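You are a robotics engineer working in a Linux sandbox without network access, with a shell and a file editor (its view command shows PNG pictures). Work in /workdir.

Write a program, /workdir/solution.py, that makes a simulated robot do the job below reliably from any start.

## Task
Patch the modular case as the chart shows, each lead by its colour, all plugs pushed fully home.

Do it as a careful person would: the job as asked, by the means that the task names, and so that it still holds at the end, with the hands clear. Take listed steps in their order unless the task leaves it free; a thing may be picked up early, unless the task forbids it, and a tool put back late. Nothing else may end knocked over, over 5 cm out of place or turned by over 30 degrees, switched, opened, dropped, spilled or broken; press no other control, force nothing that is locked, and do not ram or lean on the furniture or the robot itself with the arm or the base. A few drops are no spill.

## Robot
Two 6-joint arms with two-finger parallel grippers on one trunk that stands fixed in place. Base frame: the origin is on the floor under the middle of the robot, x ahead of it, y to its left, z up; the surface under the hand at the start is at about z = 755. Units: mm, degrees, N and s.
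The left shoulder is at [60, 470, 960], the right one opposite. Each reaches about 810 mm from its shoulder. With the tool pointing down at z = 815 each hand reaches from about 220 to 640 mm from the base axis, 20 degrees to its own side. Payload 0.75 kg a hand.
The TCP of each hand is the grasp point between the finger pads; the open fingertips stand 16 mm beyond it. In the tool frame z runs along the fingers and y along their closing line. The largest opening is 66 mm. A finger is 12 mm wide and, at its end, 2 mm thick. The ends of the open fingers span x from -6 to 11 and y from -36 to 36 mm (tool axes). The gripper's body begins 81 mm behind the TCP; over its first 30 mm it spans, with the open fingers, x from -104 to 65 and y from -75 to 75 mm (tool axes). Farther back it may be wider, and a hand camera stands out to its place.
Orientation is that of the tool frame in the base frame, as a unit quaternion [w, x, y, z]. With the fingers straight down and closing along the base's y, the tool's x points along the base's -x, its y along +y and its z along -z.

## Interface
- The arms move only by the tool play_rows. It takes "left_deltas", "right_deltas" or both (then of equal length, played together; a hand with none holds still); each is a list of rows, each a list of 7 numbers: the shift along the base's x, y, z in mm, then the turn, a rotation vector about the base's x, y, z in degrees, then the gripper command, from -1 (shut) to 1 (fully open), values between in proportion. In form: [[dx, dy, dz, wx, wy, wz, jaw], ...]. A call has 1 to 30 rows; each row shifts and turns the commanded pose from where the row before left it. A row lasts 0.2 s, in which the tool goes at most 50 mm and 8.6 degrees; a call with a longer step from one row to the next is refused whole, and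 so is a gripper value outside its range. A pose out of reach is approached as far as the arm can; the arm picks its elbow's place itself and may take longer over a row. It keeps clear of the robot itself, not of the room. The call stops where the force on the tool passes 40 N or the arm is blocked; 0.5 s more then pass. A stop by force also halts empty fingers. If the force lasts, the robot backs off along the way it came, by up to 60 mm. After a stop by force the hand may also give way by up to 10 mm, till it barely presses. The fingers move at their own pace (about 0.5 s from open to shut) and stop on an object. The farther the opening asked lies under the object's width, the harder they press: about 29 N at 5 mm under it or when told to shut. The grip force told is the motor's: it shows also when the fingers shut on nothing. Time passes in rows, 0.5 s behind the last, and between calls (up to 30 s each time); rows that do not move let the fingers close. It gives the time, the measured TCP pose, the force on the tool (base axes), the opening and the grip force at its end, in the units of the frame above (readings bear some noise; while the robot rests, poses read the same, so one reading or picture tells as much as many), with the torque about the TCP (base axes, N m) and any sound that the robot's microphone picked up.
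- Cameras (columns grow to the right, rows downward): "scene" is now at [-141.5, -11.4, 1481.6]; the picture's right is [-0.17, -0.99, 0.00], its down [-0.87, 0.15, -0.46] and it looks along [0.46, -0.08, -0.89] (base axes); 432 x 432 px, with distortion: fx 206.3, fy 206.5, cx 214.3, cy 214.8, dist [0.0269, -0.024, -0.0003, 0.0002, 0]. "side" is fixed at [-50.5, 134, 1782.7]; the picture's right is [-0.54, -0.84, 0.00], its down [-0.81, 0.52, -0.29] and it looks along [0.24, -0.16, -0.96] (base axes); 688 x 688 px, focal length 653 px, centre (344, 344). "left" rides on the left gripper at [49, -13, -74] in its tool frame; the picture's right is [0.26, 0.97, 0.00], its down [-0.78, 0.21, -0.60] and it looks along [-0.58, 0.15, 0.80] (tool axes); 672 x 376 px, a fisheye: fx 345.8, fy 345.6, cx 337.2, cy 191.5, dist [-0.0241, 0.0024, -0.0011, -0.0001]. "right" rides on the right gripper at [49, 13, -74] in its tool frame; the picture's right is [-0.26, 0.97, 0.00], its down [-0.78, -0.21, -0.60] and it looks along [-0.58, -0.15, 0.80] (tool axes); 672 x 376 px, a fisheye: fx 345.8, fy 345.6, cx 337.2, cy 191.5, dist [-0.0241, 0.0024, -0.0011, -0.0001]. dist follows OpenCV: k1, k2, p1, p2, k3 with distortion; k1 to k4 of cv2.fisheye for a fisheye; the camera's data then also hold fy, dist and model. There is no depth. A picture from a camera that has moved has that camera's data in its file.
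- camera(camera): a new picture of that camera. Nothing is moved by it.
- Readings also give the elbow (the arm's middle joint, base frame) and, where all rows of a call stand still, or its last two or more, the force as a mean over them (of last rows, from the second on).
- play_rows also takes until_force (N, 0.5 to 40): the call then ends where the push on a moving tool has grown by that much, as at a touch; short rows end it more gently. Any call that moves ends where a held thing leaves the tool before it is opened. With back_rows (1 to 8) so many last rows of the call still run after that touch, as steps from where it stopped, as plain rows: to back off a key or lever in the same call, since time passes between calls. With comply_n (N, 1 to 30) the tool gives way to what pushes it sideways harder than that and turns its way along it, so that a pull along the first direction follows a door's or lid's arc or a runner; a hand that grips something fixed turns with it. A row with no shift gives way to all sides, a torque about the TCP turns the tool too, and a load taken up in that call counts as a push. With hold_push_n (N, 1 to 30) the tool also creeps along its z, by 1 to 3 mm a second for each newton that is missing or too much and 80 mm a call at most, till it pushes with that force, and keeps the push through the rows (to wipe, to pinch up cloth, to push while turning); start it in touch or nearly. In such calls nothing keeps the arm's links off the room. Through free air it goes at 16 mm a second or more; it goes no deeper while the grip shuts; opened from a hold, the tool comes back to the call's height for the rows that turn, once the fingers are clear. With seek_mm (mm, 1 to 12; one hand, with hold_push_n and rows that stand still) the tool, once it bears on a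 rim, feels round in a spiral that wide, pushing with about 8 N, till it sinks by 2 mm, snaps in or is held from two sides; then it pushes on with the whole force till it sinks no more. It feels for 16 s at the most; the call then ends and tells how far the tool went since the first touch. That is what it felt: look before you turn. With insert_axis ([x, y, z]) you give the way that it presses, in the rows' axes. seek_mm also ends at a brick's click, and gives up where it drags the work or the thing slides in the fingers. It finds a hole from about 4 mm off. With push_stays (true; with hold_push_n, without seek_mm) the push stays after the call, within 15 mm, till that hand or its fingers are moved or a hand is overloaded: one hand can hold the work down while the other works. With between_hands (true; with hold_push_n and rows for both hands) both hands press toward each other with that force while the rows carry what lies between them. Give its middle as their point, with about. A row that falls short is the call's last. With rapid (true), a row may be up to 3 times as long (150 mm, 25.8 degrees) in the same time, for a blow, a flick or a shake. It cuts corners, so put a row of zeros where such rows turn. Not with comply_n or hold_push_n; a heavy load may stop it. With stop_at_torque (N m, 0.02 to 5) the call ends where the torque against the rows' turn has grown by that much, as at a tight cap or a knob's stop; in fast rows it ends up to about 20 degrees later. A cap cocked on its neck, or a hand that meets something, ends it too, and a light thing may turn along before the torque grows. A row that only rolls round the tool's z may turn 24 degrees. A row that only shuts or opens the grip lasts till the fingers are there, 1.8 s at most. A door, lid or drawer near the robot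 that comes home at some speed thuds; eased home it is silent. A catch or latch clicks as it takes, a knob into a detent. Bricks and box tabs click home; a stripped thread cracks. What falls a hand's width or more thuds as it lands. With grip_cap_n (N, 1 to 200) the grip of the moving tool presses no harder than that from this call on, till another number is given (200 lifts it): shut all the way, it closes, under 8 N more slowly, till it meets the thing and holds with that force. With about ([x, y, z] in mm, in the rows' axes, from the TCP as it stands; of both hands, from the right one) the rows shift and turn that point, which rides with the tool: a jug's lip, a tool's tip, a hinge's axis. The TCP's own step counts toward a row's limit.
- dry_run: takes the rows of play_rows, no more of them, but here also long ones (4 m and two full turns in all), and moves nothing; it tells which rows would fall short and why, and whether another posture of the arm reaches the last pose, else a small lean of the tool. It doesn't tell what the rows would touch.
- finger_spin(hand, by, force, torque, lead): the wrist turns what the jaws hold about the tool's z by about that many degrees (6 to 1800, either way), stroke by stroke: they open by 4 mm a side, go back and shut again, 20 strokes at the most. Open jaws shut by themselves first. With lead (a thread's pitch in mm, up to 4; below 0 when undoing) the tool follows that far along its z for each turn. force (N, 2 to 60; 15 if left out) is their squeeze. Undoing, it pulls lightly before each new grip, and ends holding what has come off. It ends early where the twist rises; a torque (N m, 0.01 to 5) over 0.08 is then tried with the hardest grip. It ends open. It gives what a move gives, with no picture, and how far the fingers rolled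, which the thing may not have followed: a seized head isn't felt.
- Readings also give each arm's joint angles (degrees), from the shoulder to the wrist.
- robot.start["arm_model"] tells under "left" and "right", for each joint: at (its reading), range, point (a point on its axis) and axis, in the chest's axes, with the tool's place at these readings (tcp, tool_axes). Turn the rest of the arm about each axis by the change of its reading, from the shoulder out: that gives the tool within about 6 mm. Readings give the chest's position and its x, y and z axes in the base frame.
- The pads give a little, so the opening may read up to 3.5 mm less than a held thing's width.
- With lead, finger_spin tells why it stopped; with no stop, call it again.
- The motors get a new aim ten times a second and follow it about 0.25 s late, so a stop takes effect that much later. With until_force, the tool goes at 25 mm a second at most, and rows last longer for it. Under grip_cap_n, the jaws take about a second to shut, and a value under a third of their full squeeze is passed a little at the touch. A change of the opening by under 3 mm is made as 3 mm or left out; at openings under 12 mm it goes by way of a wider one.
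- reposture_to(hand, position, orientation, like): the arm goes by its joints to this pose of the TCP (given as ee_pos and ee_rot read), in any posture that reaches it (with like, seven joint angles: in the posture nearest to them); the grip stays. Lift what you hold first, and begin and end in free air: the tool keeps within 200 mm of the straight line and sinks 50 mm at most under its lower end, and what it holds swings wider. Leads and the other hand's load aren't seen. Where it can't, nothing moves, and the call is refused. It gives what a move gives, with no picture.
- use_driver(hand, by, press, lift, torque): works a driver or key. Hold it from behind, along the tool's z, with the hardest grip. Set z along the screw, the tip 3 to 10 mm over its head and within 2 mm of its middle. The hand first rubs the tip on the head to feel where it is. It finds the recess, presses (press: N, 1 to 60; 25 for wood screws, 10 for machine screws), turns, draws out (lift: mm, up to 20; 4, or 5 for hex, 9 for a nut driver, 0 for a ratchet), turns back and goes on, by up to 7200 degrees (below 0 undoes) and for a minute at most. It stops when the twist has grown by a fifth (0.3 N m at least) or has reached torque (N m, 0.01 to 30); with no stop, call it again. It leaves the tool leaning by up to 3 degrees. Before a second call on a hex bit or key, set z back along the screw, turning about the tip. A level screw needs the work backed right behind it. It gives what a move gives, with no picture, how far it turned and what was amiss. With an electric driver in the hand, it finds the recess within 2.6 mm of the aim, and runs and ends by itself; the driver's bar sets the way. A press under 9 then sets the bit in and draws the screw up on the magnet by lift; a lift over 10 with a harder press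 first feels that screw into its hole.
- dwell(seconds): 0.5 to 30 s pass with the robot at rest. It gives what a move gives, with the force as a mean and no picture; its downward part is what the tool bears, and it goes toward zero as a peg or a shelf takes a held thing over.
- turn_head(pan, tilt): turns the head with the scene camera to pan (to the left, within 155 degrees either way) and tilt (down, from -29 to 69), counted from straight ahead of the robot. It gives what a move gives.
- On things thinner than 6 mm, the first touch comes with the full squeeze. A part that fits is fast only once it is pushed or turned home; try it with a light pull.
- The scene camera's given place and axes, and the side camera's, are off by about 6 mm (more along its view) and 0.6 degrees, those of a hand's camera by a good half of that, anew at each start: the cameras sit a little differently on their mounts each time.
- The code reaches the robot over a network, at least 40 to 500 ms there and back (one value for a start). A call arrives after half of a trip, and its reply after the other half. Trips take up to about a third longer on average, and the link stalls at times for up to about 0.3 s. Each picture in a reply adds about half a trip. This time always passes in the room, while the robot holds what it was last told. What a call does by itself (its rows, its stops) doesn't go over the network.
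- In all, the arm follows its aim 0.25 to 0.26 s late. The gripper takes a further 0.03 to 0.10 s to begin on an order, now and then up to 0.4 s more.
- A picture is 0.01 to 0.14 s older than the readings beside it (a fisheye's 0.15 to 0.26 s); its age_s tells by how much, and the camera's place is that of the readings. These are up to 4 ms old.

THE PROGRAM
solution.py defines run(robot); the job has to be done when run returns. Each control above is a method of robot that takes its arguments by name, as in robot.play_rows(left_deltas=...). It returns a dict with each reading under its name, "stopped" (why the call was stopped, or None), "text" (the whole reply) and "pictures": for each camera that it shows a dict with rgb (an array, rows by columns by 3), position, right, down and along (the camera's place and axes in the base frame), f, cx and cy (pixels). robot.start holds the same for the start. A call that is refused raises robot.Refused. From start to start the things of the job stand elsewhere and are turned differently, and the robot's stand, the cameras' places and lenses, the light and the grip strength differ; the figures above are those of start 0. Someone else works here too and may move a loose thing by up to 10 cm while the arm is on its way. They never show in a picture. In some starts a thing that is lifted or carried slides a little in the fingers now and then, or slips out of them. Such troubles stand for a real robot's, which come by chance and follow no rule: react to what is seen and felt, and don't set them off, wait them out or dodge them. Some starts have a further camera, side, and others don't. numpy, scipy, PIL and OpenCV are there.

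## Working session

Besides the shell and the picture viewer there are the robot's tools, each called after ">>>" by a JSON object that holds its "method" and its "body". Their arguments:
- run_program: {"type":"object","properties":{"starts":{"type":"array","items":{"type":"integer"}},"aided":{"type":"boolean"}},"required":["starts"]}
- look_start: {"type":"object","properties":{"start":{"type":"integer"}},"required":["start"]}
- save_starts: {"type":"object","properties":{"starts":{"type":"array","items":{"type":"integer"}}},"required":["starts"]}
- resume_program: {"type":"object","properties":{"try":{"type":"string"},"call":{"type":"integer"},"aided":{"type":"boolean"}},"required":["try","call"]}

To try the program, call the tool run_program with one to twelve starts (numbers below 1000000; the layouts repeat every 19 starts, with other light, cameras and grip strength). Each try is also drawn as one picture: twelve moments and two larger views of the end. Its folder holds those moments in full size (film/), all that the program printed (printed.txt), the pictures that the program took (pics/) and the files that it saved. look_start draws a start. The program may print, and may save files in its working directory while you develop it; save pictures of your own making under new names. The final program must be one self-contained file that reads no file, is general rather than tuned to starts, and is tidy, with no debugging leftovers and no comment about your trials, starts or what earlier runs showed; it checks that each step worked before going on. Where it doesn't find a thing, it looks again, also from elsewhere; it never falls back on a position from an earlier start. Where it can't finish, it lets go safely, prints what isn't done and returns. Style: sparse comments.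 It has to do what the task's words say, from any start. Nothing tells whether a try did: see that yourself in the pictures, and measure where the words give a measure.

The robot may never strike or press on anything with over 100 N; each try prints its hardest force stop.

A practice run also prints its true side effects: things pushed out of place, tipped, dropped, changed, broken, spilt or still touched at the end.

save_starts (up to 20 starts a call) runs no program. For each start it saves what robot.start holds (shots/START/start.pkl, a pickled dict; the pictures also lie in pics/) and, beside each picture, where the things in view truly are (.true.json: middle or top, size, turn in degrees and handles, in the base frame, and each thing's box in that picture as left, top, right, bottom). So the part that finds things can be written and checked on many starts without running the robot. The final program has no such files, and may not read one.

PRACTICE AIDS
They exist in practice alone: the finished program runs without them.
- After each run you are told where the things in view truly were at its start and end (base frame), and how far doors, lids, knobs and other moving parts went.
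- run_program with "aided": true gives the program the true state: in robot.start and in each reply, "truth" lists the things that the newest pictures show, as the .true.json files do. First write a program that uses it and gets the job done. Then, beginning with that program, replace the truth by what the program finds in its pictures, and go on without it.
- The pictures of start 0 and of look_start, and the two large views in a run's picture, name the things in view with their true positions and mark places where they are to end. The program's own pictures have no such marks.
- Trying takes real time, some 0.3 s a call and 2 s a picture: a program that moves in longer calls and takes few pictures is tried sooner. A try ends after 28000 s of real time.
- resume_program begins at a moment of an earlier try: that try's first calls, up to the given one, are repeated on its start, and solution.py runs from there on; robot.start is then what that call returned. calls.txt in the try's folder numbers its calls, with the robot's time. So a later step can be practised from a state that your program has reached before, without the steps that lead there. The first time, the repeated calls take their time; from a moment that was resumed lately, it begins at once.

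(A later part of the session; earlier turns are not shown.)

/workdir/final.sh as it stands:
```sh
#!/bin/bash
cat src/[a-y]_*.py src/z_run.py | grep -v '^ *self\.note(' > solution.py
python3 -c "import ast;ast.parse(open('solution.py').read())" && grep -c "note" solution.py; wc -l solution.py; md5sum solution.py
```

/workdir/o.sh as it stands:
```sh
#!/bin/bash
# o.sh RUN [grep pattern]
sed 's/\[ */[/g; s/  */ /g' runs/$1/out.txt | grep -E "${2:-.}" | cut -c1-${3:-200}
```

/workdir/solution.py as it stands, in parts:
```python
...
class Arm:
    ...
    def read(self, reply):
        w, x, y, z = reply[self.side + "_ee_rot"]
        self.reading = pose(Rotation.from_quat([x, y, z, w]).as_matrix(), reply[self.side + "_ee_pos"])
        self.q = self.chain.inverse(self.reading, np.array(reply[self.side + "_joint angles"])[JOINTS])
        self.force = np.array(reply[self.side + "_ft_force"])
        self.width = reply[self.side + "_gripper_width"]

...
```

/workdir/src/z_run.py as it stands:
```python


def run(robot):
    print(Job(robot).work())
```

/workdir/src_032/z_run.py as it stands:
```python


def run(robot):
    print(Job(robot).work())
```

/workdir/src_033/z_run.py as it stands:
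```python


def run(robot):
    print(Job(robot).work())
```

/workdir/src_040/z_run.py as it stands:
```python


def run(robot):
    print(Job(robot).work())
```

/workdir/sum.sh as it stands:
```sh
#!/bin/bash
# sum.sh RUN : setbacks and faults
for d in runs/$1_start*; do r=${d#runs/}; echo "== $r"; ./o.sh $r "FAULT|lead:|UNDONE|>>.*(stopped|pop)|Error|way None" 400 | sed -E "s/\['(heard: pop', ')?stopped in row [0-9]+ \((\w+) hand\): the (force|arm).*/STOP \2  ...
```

>>> {"method": "run_program", "body": {"starts": [2101,2093,3050,3098,3068,3072,3075,3039], "aided": true}}

```text
start 2101: the program ran to its end; ended at 1396 s after 959 calls; force stops 2, the hardest at 41 N; side effects: none; picture: runs/042_start2101/film.png
truly, at the start (base frame, mm): red modular lead middle [440.0, 296.0, 758.0]; red modular plug middle [416.0, 191.0, 762.0], turned 48.0 degrees; red modular plug middle [452.0, 189.0, 762.0], turned 168.0 degrees; white modular lead middle [453.0, -389.0, 758.0]; white modular plug middle [414.0, -286.0, 762.0], turned 169.0 degrees; white modular plug middle [451.0, -284.0, 762.0], turned 25.0 degrees; green modular lead middle [518.0, 336.0, 758.0]; green modular plug middle [488.0, 233.0, 762.0], turned 6.0 degrees; green modular plug middle [523.0, 228.0, 762.0], turned 159.0 degrees; blue modular lead middle [516.0, -400.0, 758.0]; blue modular plug middle [492.0, -298.0, 762.0], turned 167.0 degrees; blue modular plug middle [528.0, -290.0, 762.0], turned 17.0 degrees; orange modular lead middle [584.0, 315.0, 758.0]; orange modular plug middle [566.0, 209.0, 762.0], turned 10.0 degrees; orange modular plug middle [602.0, 208.0, 762.0], turned 174.0 degrees; purple modular lead middle [584.0, -418.0, 758.0]
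truly, at the end (base frame, mm): red modular lead middle [479.0, 29.0, 897.0]; red modular plug middle [479.0, 10.0, 812.0], turned -63.0 degrees; red modular plug middle [479.0, 90.0, 812.0], turned 118.0 degrees; white modular lead middle [474.0, -8.0, 883.0]; white modular plug middle [437.0, 10.0, 812.0], turned -113.0 degrees; white modular plug middle [479.0, -30.0, 812.0], turned 45.0 degrees; green modular lead middle [454.0, -11.0, 870.0]; green modular plug middle [479.0, -110.0, 812.0], turned -67.0 degrees; green modular plug middle [437.0, 90.0, 812.0], turned 142.0 degrees; blue modular lead middle [507.0, -128.0, 864.0]; blue modular plug middle [479.0, -190.0, 813.0], turned 40.0 degrees; blue modular plug middle [437.0, -110.0, 812.0], turned -29.0 degrees; orange modular lead middle [473.0, -119.0, 884.0]; orange modular plug middle [437.0, -30.0, 812.0], turned 112.0 degrees; orange modular plug middle [437.0, -190.0, 812.0], turned -160.0 degrees; purple modular lead middle [468.0, -44.0, 882.0]
ok sim 1396.3 wall 2465

start 2093: the program ran to its end; ended at 1536 s after 977 calls; force stops 4, the hardest at 42 N; side effects: none; picture: runs/042_start2093/film.png
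truly, at the start (base frame, mm): red modular lead middle [330.0, 329.0, 758.0]; red modular plug middle [314.0, 222.0, 762.0], turned 54.0 degrees; red modular plug middle [350.0, 223.0, 762.0], turned 173.0 degrees; white modular lead middle [318.0, -441.0, 758.0]; white modular plug middle [317.0, -334.0, 762.0], turned 147.0 degrees; white modular plug middle [352.0, -339.0, 762.0], turned 18.0 degrees; green modular lead middle [422.0, 334.0, 758.0]; green modular plug middle [395.0, 229.0, 762.0], turned 8.0 degrees; green modular plug middle [431.0, 226.0, 762.0], turned 161.0 degrees; blue modular lead middle [401.0, -437.0, 758.0]; blue modular plug middle [390.0, -330.0, 762.0], turned 159.0 degrees; blue modular plug middle [426.0, -333.0, 762.0], turned 19.0 degrees; orange modular lead middle [484.0, 315.0, 758.0]; orange modular plug middle [466.0, 209.0, 762.0], turned 12.0 degrees; orange modular plug middle [502.0, 208.0, 762.0], turned 173.0 degrees; purple modular lead middle [484.0, -417.0, 758.0]
truly, at the end (base frame, mm): red modular lead middle [405.0, 41.0, 906.0]; red modular plug middle [379.0, 10.0, 813.0], turned -66.0 degrees; red modular plug middle [379.0, 90.0, 812.0], turned 123.0 degrees; white modular lead middle [390.0, 12.0, 897.0]; white modular plug middle [337.0, 10.0, 812.0], turned -98.0 degrees; white modular plug middle [379.0, -30.0, 812.0], turned 47.0 degrees; green modular lead middle [376.0, -3.0, 879.0]; green modular plug middle [337.0, 90.0, 812.0], turned 171.0 degrees; green modular plug middle [379.0, -110.0, 812.0], turned -136.0 degrees; blue modular lead middle [394.0, -125.0, 892.0]; blue modular plug middle [379.0, -190.0, 812.0], turned 69.0 degrees; blue modular plug middle [337.0, -110.0, 812.0],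 turned -22.0 degrees; orange modular lead middle [365.0, -111.0, 894.0]; orange modular plug middle [337.0, -190.0, 812.0], turned -77.0 degrees; orange modular plug middle [337.0, -30.0, 812.0], turned 178.0 degrees; purple modular lead middle [367.0, -45.0, 892.0]
ok sim 1535.8 wall 2405

start 3050: the program ran to its end; ended at 1272 s after 990 calls; force stops 2, the hardest at 43 N; side effects: none; picture: runs/042_start3050/film.png
truly, at the start (base frame, mm): red modular lead middle [452.0, 293.0, 758.0]; red modular plug middle [412.0, 193.0, 762.0], turned 32.0 degrees; red modular plug middle [447.0, 185.0, 762.0], turned 160.0 degrees; white modular lead middle [434.0, -397.0, 758.0]; white modular plug middle [410.0, -292.0, 762.0], turned 127.0 degrees; white modular plug middle [446.0, -291.0, 762.0], turned 8.0 degrees; green modular lead middle [508.0, 315.0, 758.0]; green modular plug middle [488.0, 209.0, 762.0], turned 11.0 degrees; green modular plug middle [524.0, 208.0, 762.0], turned 165.0 degrees; blue modular lead middle [505.0, -437.0, 758.0]; blue modular plug middle [487.0, -335.0, 762.0], turned 7.0 degrees; blue modular plug middle [524.0, -327.0, 762.0], turned 161.0 degrees; orange modular lead middle [584.0, 315.0, 758.0]; orange modular plug middle [566.0, 209.0, 762.0], turned 12.0 degrees; orange modular plug middle [602.0, 208.0, 762.0], turned 173.0 degrees; purple modular lead middle [584.0, -417.0, 758.0]
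truly, at the end (base frame, mm): red modular lead middle [494.0, 35.0, 901.0]; red modular plug middle [462.0, 0.0, 812.0], turned -66.0 degrees; red modular plug middle [458.0, 80.0, 812.0], turned 143.0 degrees; white modular lead middle [477.0, 5.0, 892.0]; white modular plug middle [421.0, -2.0, 812.0], turned -114.0 degrees; white modular plug middle [465.0, -40.0, 812.0], turned 47.0 degrees; green modular lead middle [471.0, -14.0, 888.0]; green modular plug middle [416.0, 78.0, 812.0], turned 165.0 degrees; green modular plug middle [469.0, -119.0, 812.0], turned -153.0 degrees; blue modular lead middle [495.0, -133.0, 873.0]; blue modular plug middle [473.0, -199.0, 812.0], turned 56.0 degrees; blue modular plug middle [427.0, -122.0, 812.0], turned -22.0 degrees; orange modular lead middle [444.0, -121.0, 900.0]; orange modular plug middle [431.0, -202.0, 812.0], turned -32.0 degrees; orange modular plug middle [423.0, -42.0, 812.0], turned 170.0 degrees; purple modular lead middle [470.0, -51.0, 886.0]
ok sim 1272.4 wall 2129

start 3098: the program ran to its end; ended at 1070 s after 896 calls; force stops 1, the hardest at 40 N; side effects: none; picture: runs/042_start3098/film.png
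truly, at the start (base frame, mm): red modular lead middle [310.0, 256.0, 758.0]; red modular plug middle [300.0, 149.0, 762.0], turned 144.0 degrees; red modular plug middle [336.0, 152.0, 762.0], turned 176.0 degrees; white modular lead middle [287.0, -462.0, 758.0]; white modular plug middle [312.0, -357.0, 762.0], turned -22.0 degrees; white modular plug middle [345.0, -372.0, 762.0], turned -21.0 degrees; green modular lead middle [391.0, 290.0, 758.0]; green modular plug middle [378.0, 182.0, 762.0], turned 15.0 degrees; green modular plug middle [414.0, 184.0, 762.0], turned 169.0 degrees; blue modular lead middle [409.0, -438.0, 758.0]; blue modular plug middle [389.0, -332.0, 762.0], turned 163.0 degrees; blue modular plug middle [425.0, -332.0, 762.0], turned 23.0 degrees; orange modular lead middle [484.0, 265.0, 758.0]; orange modular plug middle [466.0, 159.0, 762.0], turned 12.0 degrees; orange modular plug middle [502.0, 158.0, 762.0], turned 173.0 degrees; purple modular lead middle [484.0, -467.0, 758.0]
truly, at the end (base frame, mm): red modular lead middle [398.0, 6.0, 905.0]; red modular plug middle [370.0, -27.0, 812.0], turned -65.0 degrees; red modular plug middle [370.0, 53.0, 812.0], turned 136.0 degrees; white modular lead middle [380.0, -23.0, 897.0]; white modular plug middle [328.0, -27.0, 812.0], turned -112.0 degrees; white modular plug middle [370.0, -67.0, 812.0], turned 60.0 degrees; green modular lead middle [358.0, -43.0, 880.0]; green modular plug middle [328.0, 53.0, 812.0], turned 127.0 degrees; green modular plug middle [370.0, -147.0, 812.0], turned -137.0 degrees; blue modular lead middle [352.0, -171.0, 910.0]; blue modular plug middle [328.0, -147.0, 812.0], turned -151.0 degrees; blue modular plug middle [369.0, -227.0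, 812.0], turned 64.0 degrees; orange modular lead middle [353.0, -150.0, 898.0]; orange modular plug middle [327.0, -227.0, 812.0], turned -87.0 degrees; orange modular plug middle [328.0, -67.0, 812.0], turned 151.0 degrees; purple modular lead middle [367.0, -80.0, 892.0]
ok sim 1070.1 wall 1870

start 3068: the program ran to its end; ended at 1124 s after 880 calls; force stops 0; side effects: none; picture: runs/042_start3068/film.png
truly, at the start (base frame, mm): red modular lead middle [291.0, 331.0, 758.0]; red modular plug middle [258.0, 229.0, 762.0], turned 45.0 degrees; red modular plug middle [293.0, 223.0, 762.0], turned 163.0 degrees; white modular lead middle [287.0, -377.0, 758.0]; white modular plug middle [258.0, -273.0, 762.0], turned 152.0 degrees; white modular plug middle [294.0, -270.0, 762.0], turned 45.0 degrees; green modular lead middle [363.0, 306.0, 758.0]; green modular plug middle [344.0, 200.0, 762.0], turned 12.0 degrees; green modular plug middle [380.0, 199.0, 762.0], turned 166.0 degrees; blue modular lead middle [353.0, -422.0, 758.0]; blue modular plug middle [340.0, -315.0, 762.0], turned 162.0 degrees; blue modular plug middle [376.0, -317.0, 762.0], turned 52.0 degrees; orange modular lead middle [434.0, 315.0, 758.0]; orange modular plug middle [416.0, 209.0, 762.0], turned 12.0 degrees; orange modular plug middle [452.0, 208.0, 762.0], turned 173.0 degrees; purple modular lead middle [434.0, -417.0, 758.0]
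truly, at the end (base frame, mm): red modular lead middle [363.0, 54.0, 856.0]; red modular plug middle [307.0, 99.0, 812.0], turned 164.0 degrees; red modular plug middle [310.0, 19.0, 812.0], turned -177.0 degrees; white modular lead middle [333.0, 32.0, 856.0]; white modular plug middle [312.0, -21.0, 812.0], turned 40.0 degrees; white modular plug middle [268.0, 17.0, 812.0], turned -1.0 degrees; green modular lead middle [328.0, 4.0, 861.0]; green modular plug middle [265.0, 97.0, 812.0], turned 136.0 degrees; green modular plug middle [316.0, -101.0, 812.0], turned -170.0 degrees; blue modular lead middle [341.0, -114.0, 872.0]; blue modular plug middle [319.0, -181.0, 812.0], turned 69.0 degrees; blue modular plug middle [274.0, -102.0, 812.0], turned -20.0 degrees; orange modular lead middle [276.0, -107.0, 905.0]; orange modular plug middle [277.0, -182.0, 812.0], turned -74.0 degrees; orange modular plug middle [270.0, -23.0, 812.0], turned 106.0 degrees; purple modular lead middle [320.0, -36.0, 881.0]
ok sim 1123.8 wall 1979

start 3072: the program ran to its end; ended at 1226 s after 967 calls; force stops 1, the hardest at 40 N; side effects: none; picture: runs/042_start3072/film.png
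truly, at the start (base frame, mm): red modular lead middle [326.0, 296.0, 758.0]; red modular plug middle [319.0, 188.0, 762.0], turned 59.0 degrees; red modular plug middle [355.0, 192.0, 762.0], turned 177.0 degrees; white modular lead middle [338.0, -476.0, 758.0]; white modular plug middle [311.0, -372.0, 762.0], turned 151.0 degrees; white modular plug middle [347.0, -369.0, 762.0], turned 44.0 degrees; green modular lead middle [410.0, 247.0, 758.0]; green modular plug middle [392.0, 140.0, 762.0], turned 11.0 degrees; green modular plug middle [428.0, 140.0, 762.0], turned 167.0 degrees; blue modular lead middle [404.0, -453.0, 758.0]; blue modular plug middle [391.0, -346.0, 762.0], turned 162.0 degrees; blue modular plug middle [427.0, -348.0, 762.0], turned 52.0 degrees; orange modular lead middle [484.0, 265.0, 758.0]; orange modular plug middle [466.0, 159.0, 762.0], turned 12.0 degrees; orange modular plug middle [502.0, 158.0, 762.0], turned 173.0 degrees; purple modular lead middle [484.0, -467.0, 758.0]
truly, at the end (base frame, mm): red modular lead middle [406.0, -11.0, 893.0]; red modular plug middle [365.0, -46.0, 812.0], turned -84.0 degrees; red modular plug middle [362.0, 35.0, 812.0], turned 150.0 degrees; white modular lead middle [380.0, -30.0, 886.0]; white modular plug middle [367.0, -86.0, 812.0], turned 38.0 degrees; white modular plug middle [323.0, -47.0, 812.0], turned 9.0 degrees; green modular lead middle [341.0, -72.0, 881.0]; green modular plug middle [371.0, -165.0, 812.0], turned -19.0 degrees; green modular plug middle [320.0, 33.0, 812.0], turned 138.0 degrees; blue modular lead middle [399.0, -181.0, 867.0]; blue modular plug middle [375.0, -245.0, 812.0], turned 58.0 degrees; blue modular plug middle [329.0, -167.0, 812.0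], turned -33.0 degrees; orange modular lead middle [362.0, -176.0, 884.0]; orange modular plug middle [325.0, -87.0, 812.0], turned 109.0 degrees; orange modular plug middle [333.0, -247.0, 812.0], turned -137.0 degrees; purple modular lead middle [378.0, -96.0, 879.0]
ok sim 1226.4 wall 2182

start 3075: the program ran to its end; ended at 1148 s after 924 calls; force stops 2, the hardest at 40 N; side effects: none; picture: runs/042_start3075/film.png
truly, at the start (base frame, mm): red modular lead middle [273.0, 252.0, 758.0]; red modular plug middle [268.0, 144.0, 762.0], turned 52.0 degrees; red modular plug middle [303.0, 148.0, 762.0], turned 178.0 degrees; white modular lead middle [283.0, -457.0, 758.0]; white modular plug middle [271.0, -350.0, 762.0], turned 153.0 degrees; white modular plug middle [307.0, -352.0, 762.0], turned 24.0 degrees; green modular lead middle [360.0, 247.0, 758.0]; green modular plug middle [342.0, 140.0, 762.0], turned 11.0 degrees; green modular plug middle [378.0, 140.0, 762.0], turned 167.0 degrees; blue modular lead middle [360.0, -446.0, 758.0]; blue modular plug middle [342.0, -340.0, 762.0], turned 165.0 degrees; blue modular plug middle [378.0, -340.0, 762.0], turned 18.0 degrees; orange modular lead middle [434.0, 265.0, 758.0]; orange modular plug middle [416.0, 159.0, 762.0], turned 12.0 degrees; orange modular plug middle [452.0, 158.0, 762.0], turned 173.0 degrees; purple modular lead middle [434.0, -467.0, 758.0]
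truly, at the end (base frame, mm): red modular lead middle [348.0, 6.0, 903.0]; red modular plug middle [318.0, -27.0, 812.0], turned -62.0 degrees; red modular plug middle [318.0, 53.0, 812.0], turned 139.0 degrees; white modular lead middle [330.0, -19.0, 890.0]; white modular plug middle [276.0, -26.0, 812.0], turned -112.0 degrees; white modular plug middle [317.0, -67.0, 812.0], turned 44.0 degrees; green modular lead middle [310.0, -39.0, 877.0]; green modular plug middle [276.0, 54.0, 812.0], turned 151.0 degrees; green modular plug middle [317.0, -147.0, 812.0], turned -128.0 degrees; blue modular lead middle [337.0, -160.0, 882.0]; blue modular plug middle [316.0, -227.0, 812.0], turned 72.0 degrees; blue modular plug middle [275.0, -146.0, 812.0], turned -43.0 degrees; orange modular lead middle [271.0, -152.0, 905.0]; orange modular plug middle [274.0, -227.0, 812.0], turned -69.0 degrees; orange modular plug middle [275.0, -66.0, 812.0], turned 72.0 degrees; purple modular lead middle [312.0, -79.0, 887.0]
ok sim 1147.8 wall 2128

start 3039: the program ran to its end; ended at 1370 s after 911 calls; force stops 2, the hardest at 41 N; side effects: none; picture: runs/042_start3039/film.png
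truly, at the start (base frame, mm): red modular lead middle [297.0, 302.0, 758.0]; red modular plug middle [257.0, 202.0, 762.0], turned 131.0 degrees; red modular plug middle [292.0, 194.0, 762.0], turned 159.0 degrees; white modular lead middle [250.0, -403.0, 758.0]; white modular plug middle [251.0, -295.0, 762.0], turned 146.0 degrees; white modular plug middle [286.0, -302.0, 762.0], turned 17.0 degrees; green modular lead middle [360.0, 297.0, 758.0]; green modular plug middle [342.0, 190.0, 762.0], turned 11.0 degrees; green modular plug middle [378.0, 190.0, 762.0], turned 167.0 degrees; blue modular lead middle [347.0, -389.0, 758.0]; blue modular plug middle [334.0, -282.0, 762.0], turned 160.0 degrees; blue modular plug middle [370.0, -283.0, 762.0], turned 20.0 degrees; orange modular lead middle [434.0, 315.0, 758.0]; orange modular plug middle [416.0, 209.0, 762.0], turned 12.0 degrees; orange modular plug middle [452.0, 208.0, 762.0], turned 173.0 degrees; purple modular lead middle [434.0, -417.0, 758.0]
truly, at the end (base frame, mm): red modular lead middle [351.0, 51.0, 904.0]; red modular plug middle [320.0, 19.0, 812.0], turned -63.0 degrees; red modular plug middle [322.0, 99.0, 812.0], turned 123.0 degrees; white modular lead middle [332.0, 29.0, 889.0]; white modular plug middle [278.0, 20.0, 812.0], turned -112.0 degrees; white modular plug middle [320.0, -21.0, 812.0], turned 60.0 degrees; green modular lead middle [316.0, 6.0, 879.0]; green modular plug middle [318.0, -101.0, 812.0], turned -83.0 degrees; green modular plug middle [280.0, 100.0, 812.0], turned 153.0 degrees; blue modular lead middle [342.0, -119.0, 867.0]; blue modular plug middle [316.0, -181.0, 812.0], turned 70.0 degrees; blue modular plug middle [276.0, -100.0, 812.0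], turned -69.0 degrees; orange modular lead middle [275.0, -106.0, 905.0]; orange modular plug middle [274.0, -180.0, 812.0], turned -74.0 degrees; orange modular plug middle [278.0, -20.0, 812.0], turned 89.0 degrees; purple modular lead middle [318.0, -36.0, 878.0]
ok sim 1370.0 wall 2419
```

```bash
cd /workdir; ./sum.sh 042; for d in runs/042_*; do ./o.sh ${d#runs/} "review" 200; done
```

```text
== 042_start2093
>>#202 STOP right force|>>#219 ['heard: snap', 'stopped in row 2 (right hand): the force on t|>>#372 STOP left force|>>#385 STOP left force|UNDONE []
== 042_start2101
>>#735 ['heard: snap', 'stopped in row 2 (right hand): the force on t|>>#887 STOP left force|UNDONE []
== 042_start3039
>>#289 STOP right force|>>#751 STOP left force|UNDONE []
== 042_start3050
white lead: the pin did not go into its jack|>>#336 STOP right force|>>#607 STOP left force|UNDONE []
== 042_start3068
UNDONE []
== 042_start3072
white lead: the pin did not go into its jack|>>#326 STOP right force|UNDONE []
== 042_start3075
>>#298 STOP right force|>>#312 STOP right force|UNDONE []
== 042_start3098
>>#339 STOP left force|UNDONE []
#977 t=1536 p180 review F0:0.58/31 F1:0.59/31 F2:0.47/32 F3:0.57/31 F5:0.55/31 F7:0.56/31 B0:0.56/31 B2:0.59/31 B3:0.52/29 B5:0.53/31 B6:0.55/31 B7:0.53/30
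#959 t=1396 p181 review F0:0.59/31 F1:0.61/32 F2:0.46/32 F3:0.59/32 F5:0.56/31 F7:0.56/31 B0:0.51/31 B2:0.57/31 B3:0.46/29 B5:0.56/31 B6:0.56/31 B7:0.53/30
#911 t=1370 p173 review F0:0.59/31 F1:0.58/31 F2:0.50/31 F3:0.61/32 F5:0.60/32 F7:0.61/32 B0:0.52/31 B2:0.64/31 B3:0.51/29 B5:0.61/31 B6:0.59/31 B7:0.59/31
#990 t=1272 p187 review F0:0.57/31 F1:0.57/32 F2:0.49/32 F3:0.60/30 F5:0.59/32 F7:0.57/32 B0:0.55/31 B2:0.61/30 B3:0.47/32 B5:0.57/30 B6:0.58/31 B7:0.55/31
#880 t=1124 p174 review F0:0.55/31 F1:0.57/30 F2:0.51/31 F3:0.57/31 F5:0.57/31 F7:0.59/32 B0:0.52/30 B2:0.58/30 B3:0.45/31 B5:0.53/31 B6:0.57/31 B7:0.55/30
#967 t=1226 p183 review F0:0.55/31 F1:0.58/31 F2:0.49/29 F3:0.60/32 F5:0.62/31 F7:0.53/31 B0:0.52/29 B2:0.60/31 B3:0.51/29 B5:0.58/31 B6:0.59/31 B7:0.57/31
#914 t=1133 p174 review F0:0.53/31 F1:0.54/32 F2:0.52/29 F3:0.52/32 F5:0.52/31 F7:0.47/32 B0:0.43/31 B2:0.58/30 B3:0.46/29 B5:0.49/31 B6:0.49/31 B7:0.50/31
#896 t=1070 p173 review F0:0.53/31 F1:0.55/32 F2:0.50/30 F3:0.59/32 F5:0.54/32 F7:0.52/32 B0:0.54/31 B2:0.60/30 B3:0.49/29 B5:0.57/31 B6:0.58/31 B7:0.57/31
```

```bash
cd /workdir && for d in runs/042_*; do sed 's/\[ */[/g; s/  */ /g' $d/out.txt | grep -E "push|standing|snap|neck|stopped" | sed -E 's/c=.*\| T/T/; s/err=.*(dir [0-9.]+|tilt [0-9.\/]+)//' | awk -v d=${d#runs/042_start} '/standing/{ if(st) print d, last, "=>", n, "pushes, last", lp, "|", sn, "=>", $5,$7,$NF; last=$5" "$7" "$NF; st=0; n=0; sn=""} /push/{n++; lp=$5" "$6} /snap/{sn="snap"} /stopped/{st=1}'; done; ./o.sh 042_start3050 "." 170 | grep -B14 -A3 "pin did not"; ./o.sh 042_start3072 "." 170 | grep -B14 -A3 "pin did not"
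```

```text
2093 [0.59 z=823 -19.6] => 6 pushes, last 19 23 |  => [0.57 z=821 -21.9]
2093 [0.57 z=821 -21.9] => 8 pushes, last 26 26 | snap => [0.56 z=813 -30.8]
2093 [0.48 z=813 -28.9] => 6 pushes, last 29 23 |  => [0.52 z=812 ]
2093 [0.52 z=812 ] => 5 pushes, last 29 20 |  => [0.51 z=812 -28.9]
2101 [0.56 z=823 -19.8] => 8 pushes, last 26 26 | snap => [0.56 z=813 ]
2101 [0.64 z=824 -19.5] => 8 pushes, last 28 20 | snap => [0.63 z=812 -31.5]
3039 [0.51 z=812 -29.4] => 7 pushes, last 31 26 |  => [0.50 z=812 -29.7]
3039 [0.67 z=823 -19.9] => 7 pushes, last 26 20 | snap => [0.64 z=812 -31.6]
3050 [0.46 z=822 -19.6] => 6 pushes, last on 20 | snap => [0.52 z=812 -30.9]
3050 [0.56 40.7 -20.5] => 8 pushes, last 29 26 | snap => [0.58 40.5 -31.4]
3072 [0.51 z=812 -29.2] => 7 pushes, last 29 26 |  => [0.51 z=812 -29.5]
3075 [0.47 z=812 -29.2] => 6 pushes, last 30 23 |  => [0.49 z=812 -28.9]
3075 [0.49 z=812 -28.9] => 6 pushes, last 30 23 |  => [0.48 z=812 -29.4]
3098 [0.56 z=812 -29.5] => 8 pushes, last 30 29 |  => [0.54 z=812 -29.9]
#262 t=352 p58 near [0.61 c=[157.6 -6.2 909.3] ax=[-0.01, -0.09, -1.0]] | T z=897 err=[1.5 4. 2.3] tilt 5.0/3
#266 t=357 p59 there [0.64 c=[157.9 -7.8 909.1] ax=[-0.01, -0.06, -1.0]] | T z=897 err=[1.8 2.6 2.1] tilt 3.5/3 [2.9 -12. 15.7] [-1.6 0.4 -0.3]
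#271 t=366 p60 held l 0.56 n1 slant 24.3 c=[-0.6 0. 15.3] tip=[18. 1.9 56.3] (own 0.56 alone 0.56 24.3 0.0) w=12.7 | T z=937 err=[0.8 1.4 0.3] tilt 3.3/4 dir 0.6
#272 t=366 p61 held r 0.67 n2 slant 25.7 c=[1.2 0.2 12.8] tip=[20.7 0.1 53.4] (own 0.71 alone 0.71 25.8 0.1) w=12.5 | T z=945 err=[0.9 -0.1 -0.8] tilt 0.8/0 dir 2.3
#272 t=366 p61 state white ['r', 'l'] []
#273 t=366 p61 insert right (1, 3) 50 18.785232501287396 True
#276 t=373 p62 held r 0.65 n3 slant 25.6 c=[1.2 0.2 12.8] tip=[20.7 0.3 53.4] (own 0.61 alone 0.62 25.5 0.2) w=12.5 | T z=899 err=[0.4 1.7 -0.8] tilt 1.0/1 dir 0.8
#276 t=373 p62 panel 13 [-0.4 0.1 -0.4]
#279 t=376 p63 held r 0.63 n4 slant 25.6 c=[1.2 0.2 12.8] tip=[20.6 0.3 53.4] (own 0.57 alone 0.58 25.7 0.5) w=12.5 | T z=872 err=[0.6 2.5 -0.3] tilt 0.3/1 dir 2.2
#279 t=376 p63 panel 18 [-0.6 0.1 -0.4]
#282 t=379 p64 held r 0.61 n4 slant 25.6 c=[1. 0.2 13. ] tip=[20.5 0.3 53.6] (own 0.56 alone 0.57 25.9 0.4) w=12.5 | T z=852 err=[0.5 2. -1. ] tilt 0.1/0 dir 1.8
#282 t=379 p64 panel 19 [-0.3 -0.3 -0.6]
#291 t=388 p65 held r 0.59 n1 slant 27.9 c=[0.6 0. 13.7] tip=[21.6 0.2 53.5] (own 0.59 alone 0.59 27.9 0.0) w=12.5 | T z=841 err=[1.1 2.3 -1.5] tilt 1.4/2 dir 1.3
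#291 t=388 p65 entered [0.9 2.2 -1.3]
white lead: the pin did not go into its jack
#291 t=388 p65 state white ['r', 'l'] []
#296 t=398 p66 case [1.1 0.2 -0.3 -0.1 0. -0. ]
#297 t=398 p67 held r 0.60 n2 slant 27.9 c=[0.7 0.1 13.5] tip=[21.8 0.2 53.3] (own 0.62 alone 0.63 27.5 0.4) w=12.5 | T z=955 err=[0.7 0.5 -1.7] tilt 1.0/1 dir 0.8
#249 t=332 p53 near [0.58 c=[126.6 -14.4 915.8] ax=[0.03, -0.07, -1.0]] | T z=905 err=[-1.1 2.9 0.8] tilt 4.5/3
#253 t=337 p54 there [0.57 c=[127.1 -15.4 915.6] ax=[0.03, -0.07, -1.0]] | T z=905 err=[-0.6 2. 0.7] tilt 4.2/3 [3.1 12.5 14.9] [-1. 0.1 -0.9]
#258 t=346 p55 held l 0.62 n1 slant 23.6 c=[1.5 0. 12.2] tip=[19.5 0.7 53.4] (own 0.62 alone 0.62 23.6 0.0) w=12.5 | T z=939 err=[-0.3 1.5 0.2] tilt 3.0/3 dir 0.5
#259 t=346 p56 held r 0.65 n2 slant 21.6 c=[3.5 0.1 8.6] tip=[20.1 -0.2 50.4] (own 0.63 alone 0.64 21.2 0.5) w=12.5 | T z=945 err=[0.2 1. -1.2] tilt 4.6/4
#259 t=346 p56 state white ['r', 'l'] []
#260 t=346 p56 insert right (1, 3) 50 15.755412391796085 True
#263 t=351 p57 held r 0.63 n3 slant 21.7 c=[3.4 0.1 8.8] tip=[20. 0.1 50.6] (own 0.62 alone 0.63 22.2 0.7) w=12.5 | T z=906 err=[-0.4 2. -0.8] tilt 0.6/1 dir 0.6
#263 t=351 p57 panel 15 [0. 0.1 -0.4]
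#266 t=355 p58 held r 0.62 n4 slant 22.0 c=[3.2 -0. 9.2] tip=[20. 0.1 50.9] (own 0.60 alone 0.61 22.3 0.7) w=12.5 | T z=872 err=[-0.1 2.7 -1.3] tilt 0.3/1 dir 0.3
#266 t=355 p58 panel 18 [-0.1 -0.2 -0.6]
#269 t=358 p59 held r 0.61 n4 slant 22.1 c=[3. -0. 9.5] tip=[19.9 0.2 51.2] (own 0.61 alone 0.62 22.2 0.2) w=12.5 | T z=851 err=[0.4 3. -1.9] tilt 0.4/0 dir 0.4
#269 t=358 p59 panel 20 [-0.1 -0.1 -0.5]
#277 t=366 p60 held r 0.59 n4 slant 22.4 c=[2.8 -0.1 9.8] tip=[20. 0.2 51.4] (own 0.52 alone 0.59 23.6 0.9) w=12.5 | T z=841 err=[1.1 2.5 -1.8] tilt 0.4/1 dir 0.4
#277 t=366 p60 entered [2.8 1.4 -1. ]
white lead: the pin did not go into its jack
#277 t=366 p60 state white ['r', 'l'] []
#283 t=375 p62 case [0.4 -0. 0.9 0.1 0.2 0.1]
#284 t=375 p63 held r 0.60 n1 slant 22.9 c=[3.7 0. 8.5] tip=[21.2 -0.1 49.9] (own 0.60 alone 0.60 22.9 0.0) w=12.5 | T z=951 err=[-1.2 0.9 -1.1] tilt 4.3/3
```

```bash
cd /workdir && ./final.sh && cp -r src src_042 && grep -n '#' solution.py | cut -c1-170; python3 -m pyflakes solution.py 2>&1 | head; awk 'length>130' solution.py | wc -l; grep -n "open(\|pickle\|truth\|import" solution.py; python3 - <<'EOF'
import ast,re
src=open('/workdir/solution.py').read(); t=ast.parse(src)
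names=[n.name for n in ast.walk(t) if isinstance(n,(ast.FunctionDef,ast.ClassDef))]
for n in t.body:
    if isinstance(n,ast.Assign):
        names+=[x.id for tt in n.targets for x in ast.walk(tt) if isinstance(x,ast.Name)]
print('unused:',[n for n in set(names) if len(re.findall(r'\b'+n+r'\b',src))<2])
for f in ast.walk(t):
    if isinstance(f,ast.FunctionDef):
        st={x.id for x in ast.walk(f) if isinstance(x,ast.Name) and isinstance(x.ctx,ast.Store)}|{a.arg for a in f.args.args}
        ld={x.id for x in ast.walk(f) if isinstance(x,ast.Name) and isinstance(x.ctx,ast.Load)}
        if st-ld-{'_','self'}: print(f.name,st-ld-{'_','self'})
EOF
```

```text
1
1873 solution.py
e4413db2092e76f30438267e782b81d0  solution.py
189:# The case's frame: origin mid-panel between the jack rows, x to the back, y to the left.
382:STICTION = np.array([0.15, 1.05, 0.32, 0.12, 0.18, 0.15])  # degrees
383:STIFFNESS = np.array([27.0, 46.0, 69.0, 12.0, 33.0, 6.0])  # N mm / square degree
660:# Tints of the lead colours against the panel's mean: hue and its range in degrees, and least strength.
665:SHADE = 0.25  # how far a hand's shadow can shift a tint
920:# The chart's frame: origin amid its two rows of dots, x up the sheet, y to the left, z toward the reader.
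1058:SLANTS = (25.0, 33.0, 41.0)  # of a plug in the fingers; the more, the farther the arm reaches with it
1061:PLUMB = 9.0  # a hanging plug that leans less than this is taken as upright
1064:ON_SHOULDER = held_guess(SLANTS[0], 9.8, 31.1)  # a plug with the fingertips on the top of its body
1067:# Looks at the panel, as the left arm takes them: azimuth, tilt, offset from the middle, height.
1118:    # Getting to know the place
1232:    # Picking a plug up
1396:    # Taking the hanging end
1456:        # A hand that comes aslant keeps the cord on the holder's side of it.
1501:        # Lowering the other end at once could hook the cord over this hand's body.
1507:    # Plugging in
1569:            if "snap" in rig.heard:  # it comes a little before the plug's stop
1642:    # Plugs that stand in jacks
1748:    # One lead
python3.13: No module named pyflakes
2
1:import contextlib
2:import copy
3:import itertools
4:import re
6:import cv2
7:import numpy as np
8:from scipy.spatial.transform import Rotation
unused: []
```

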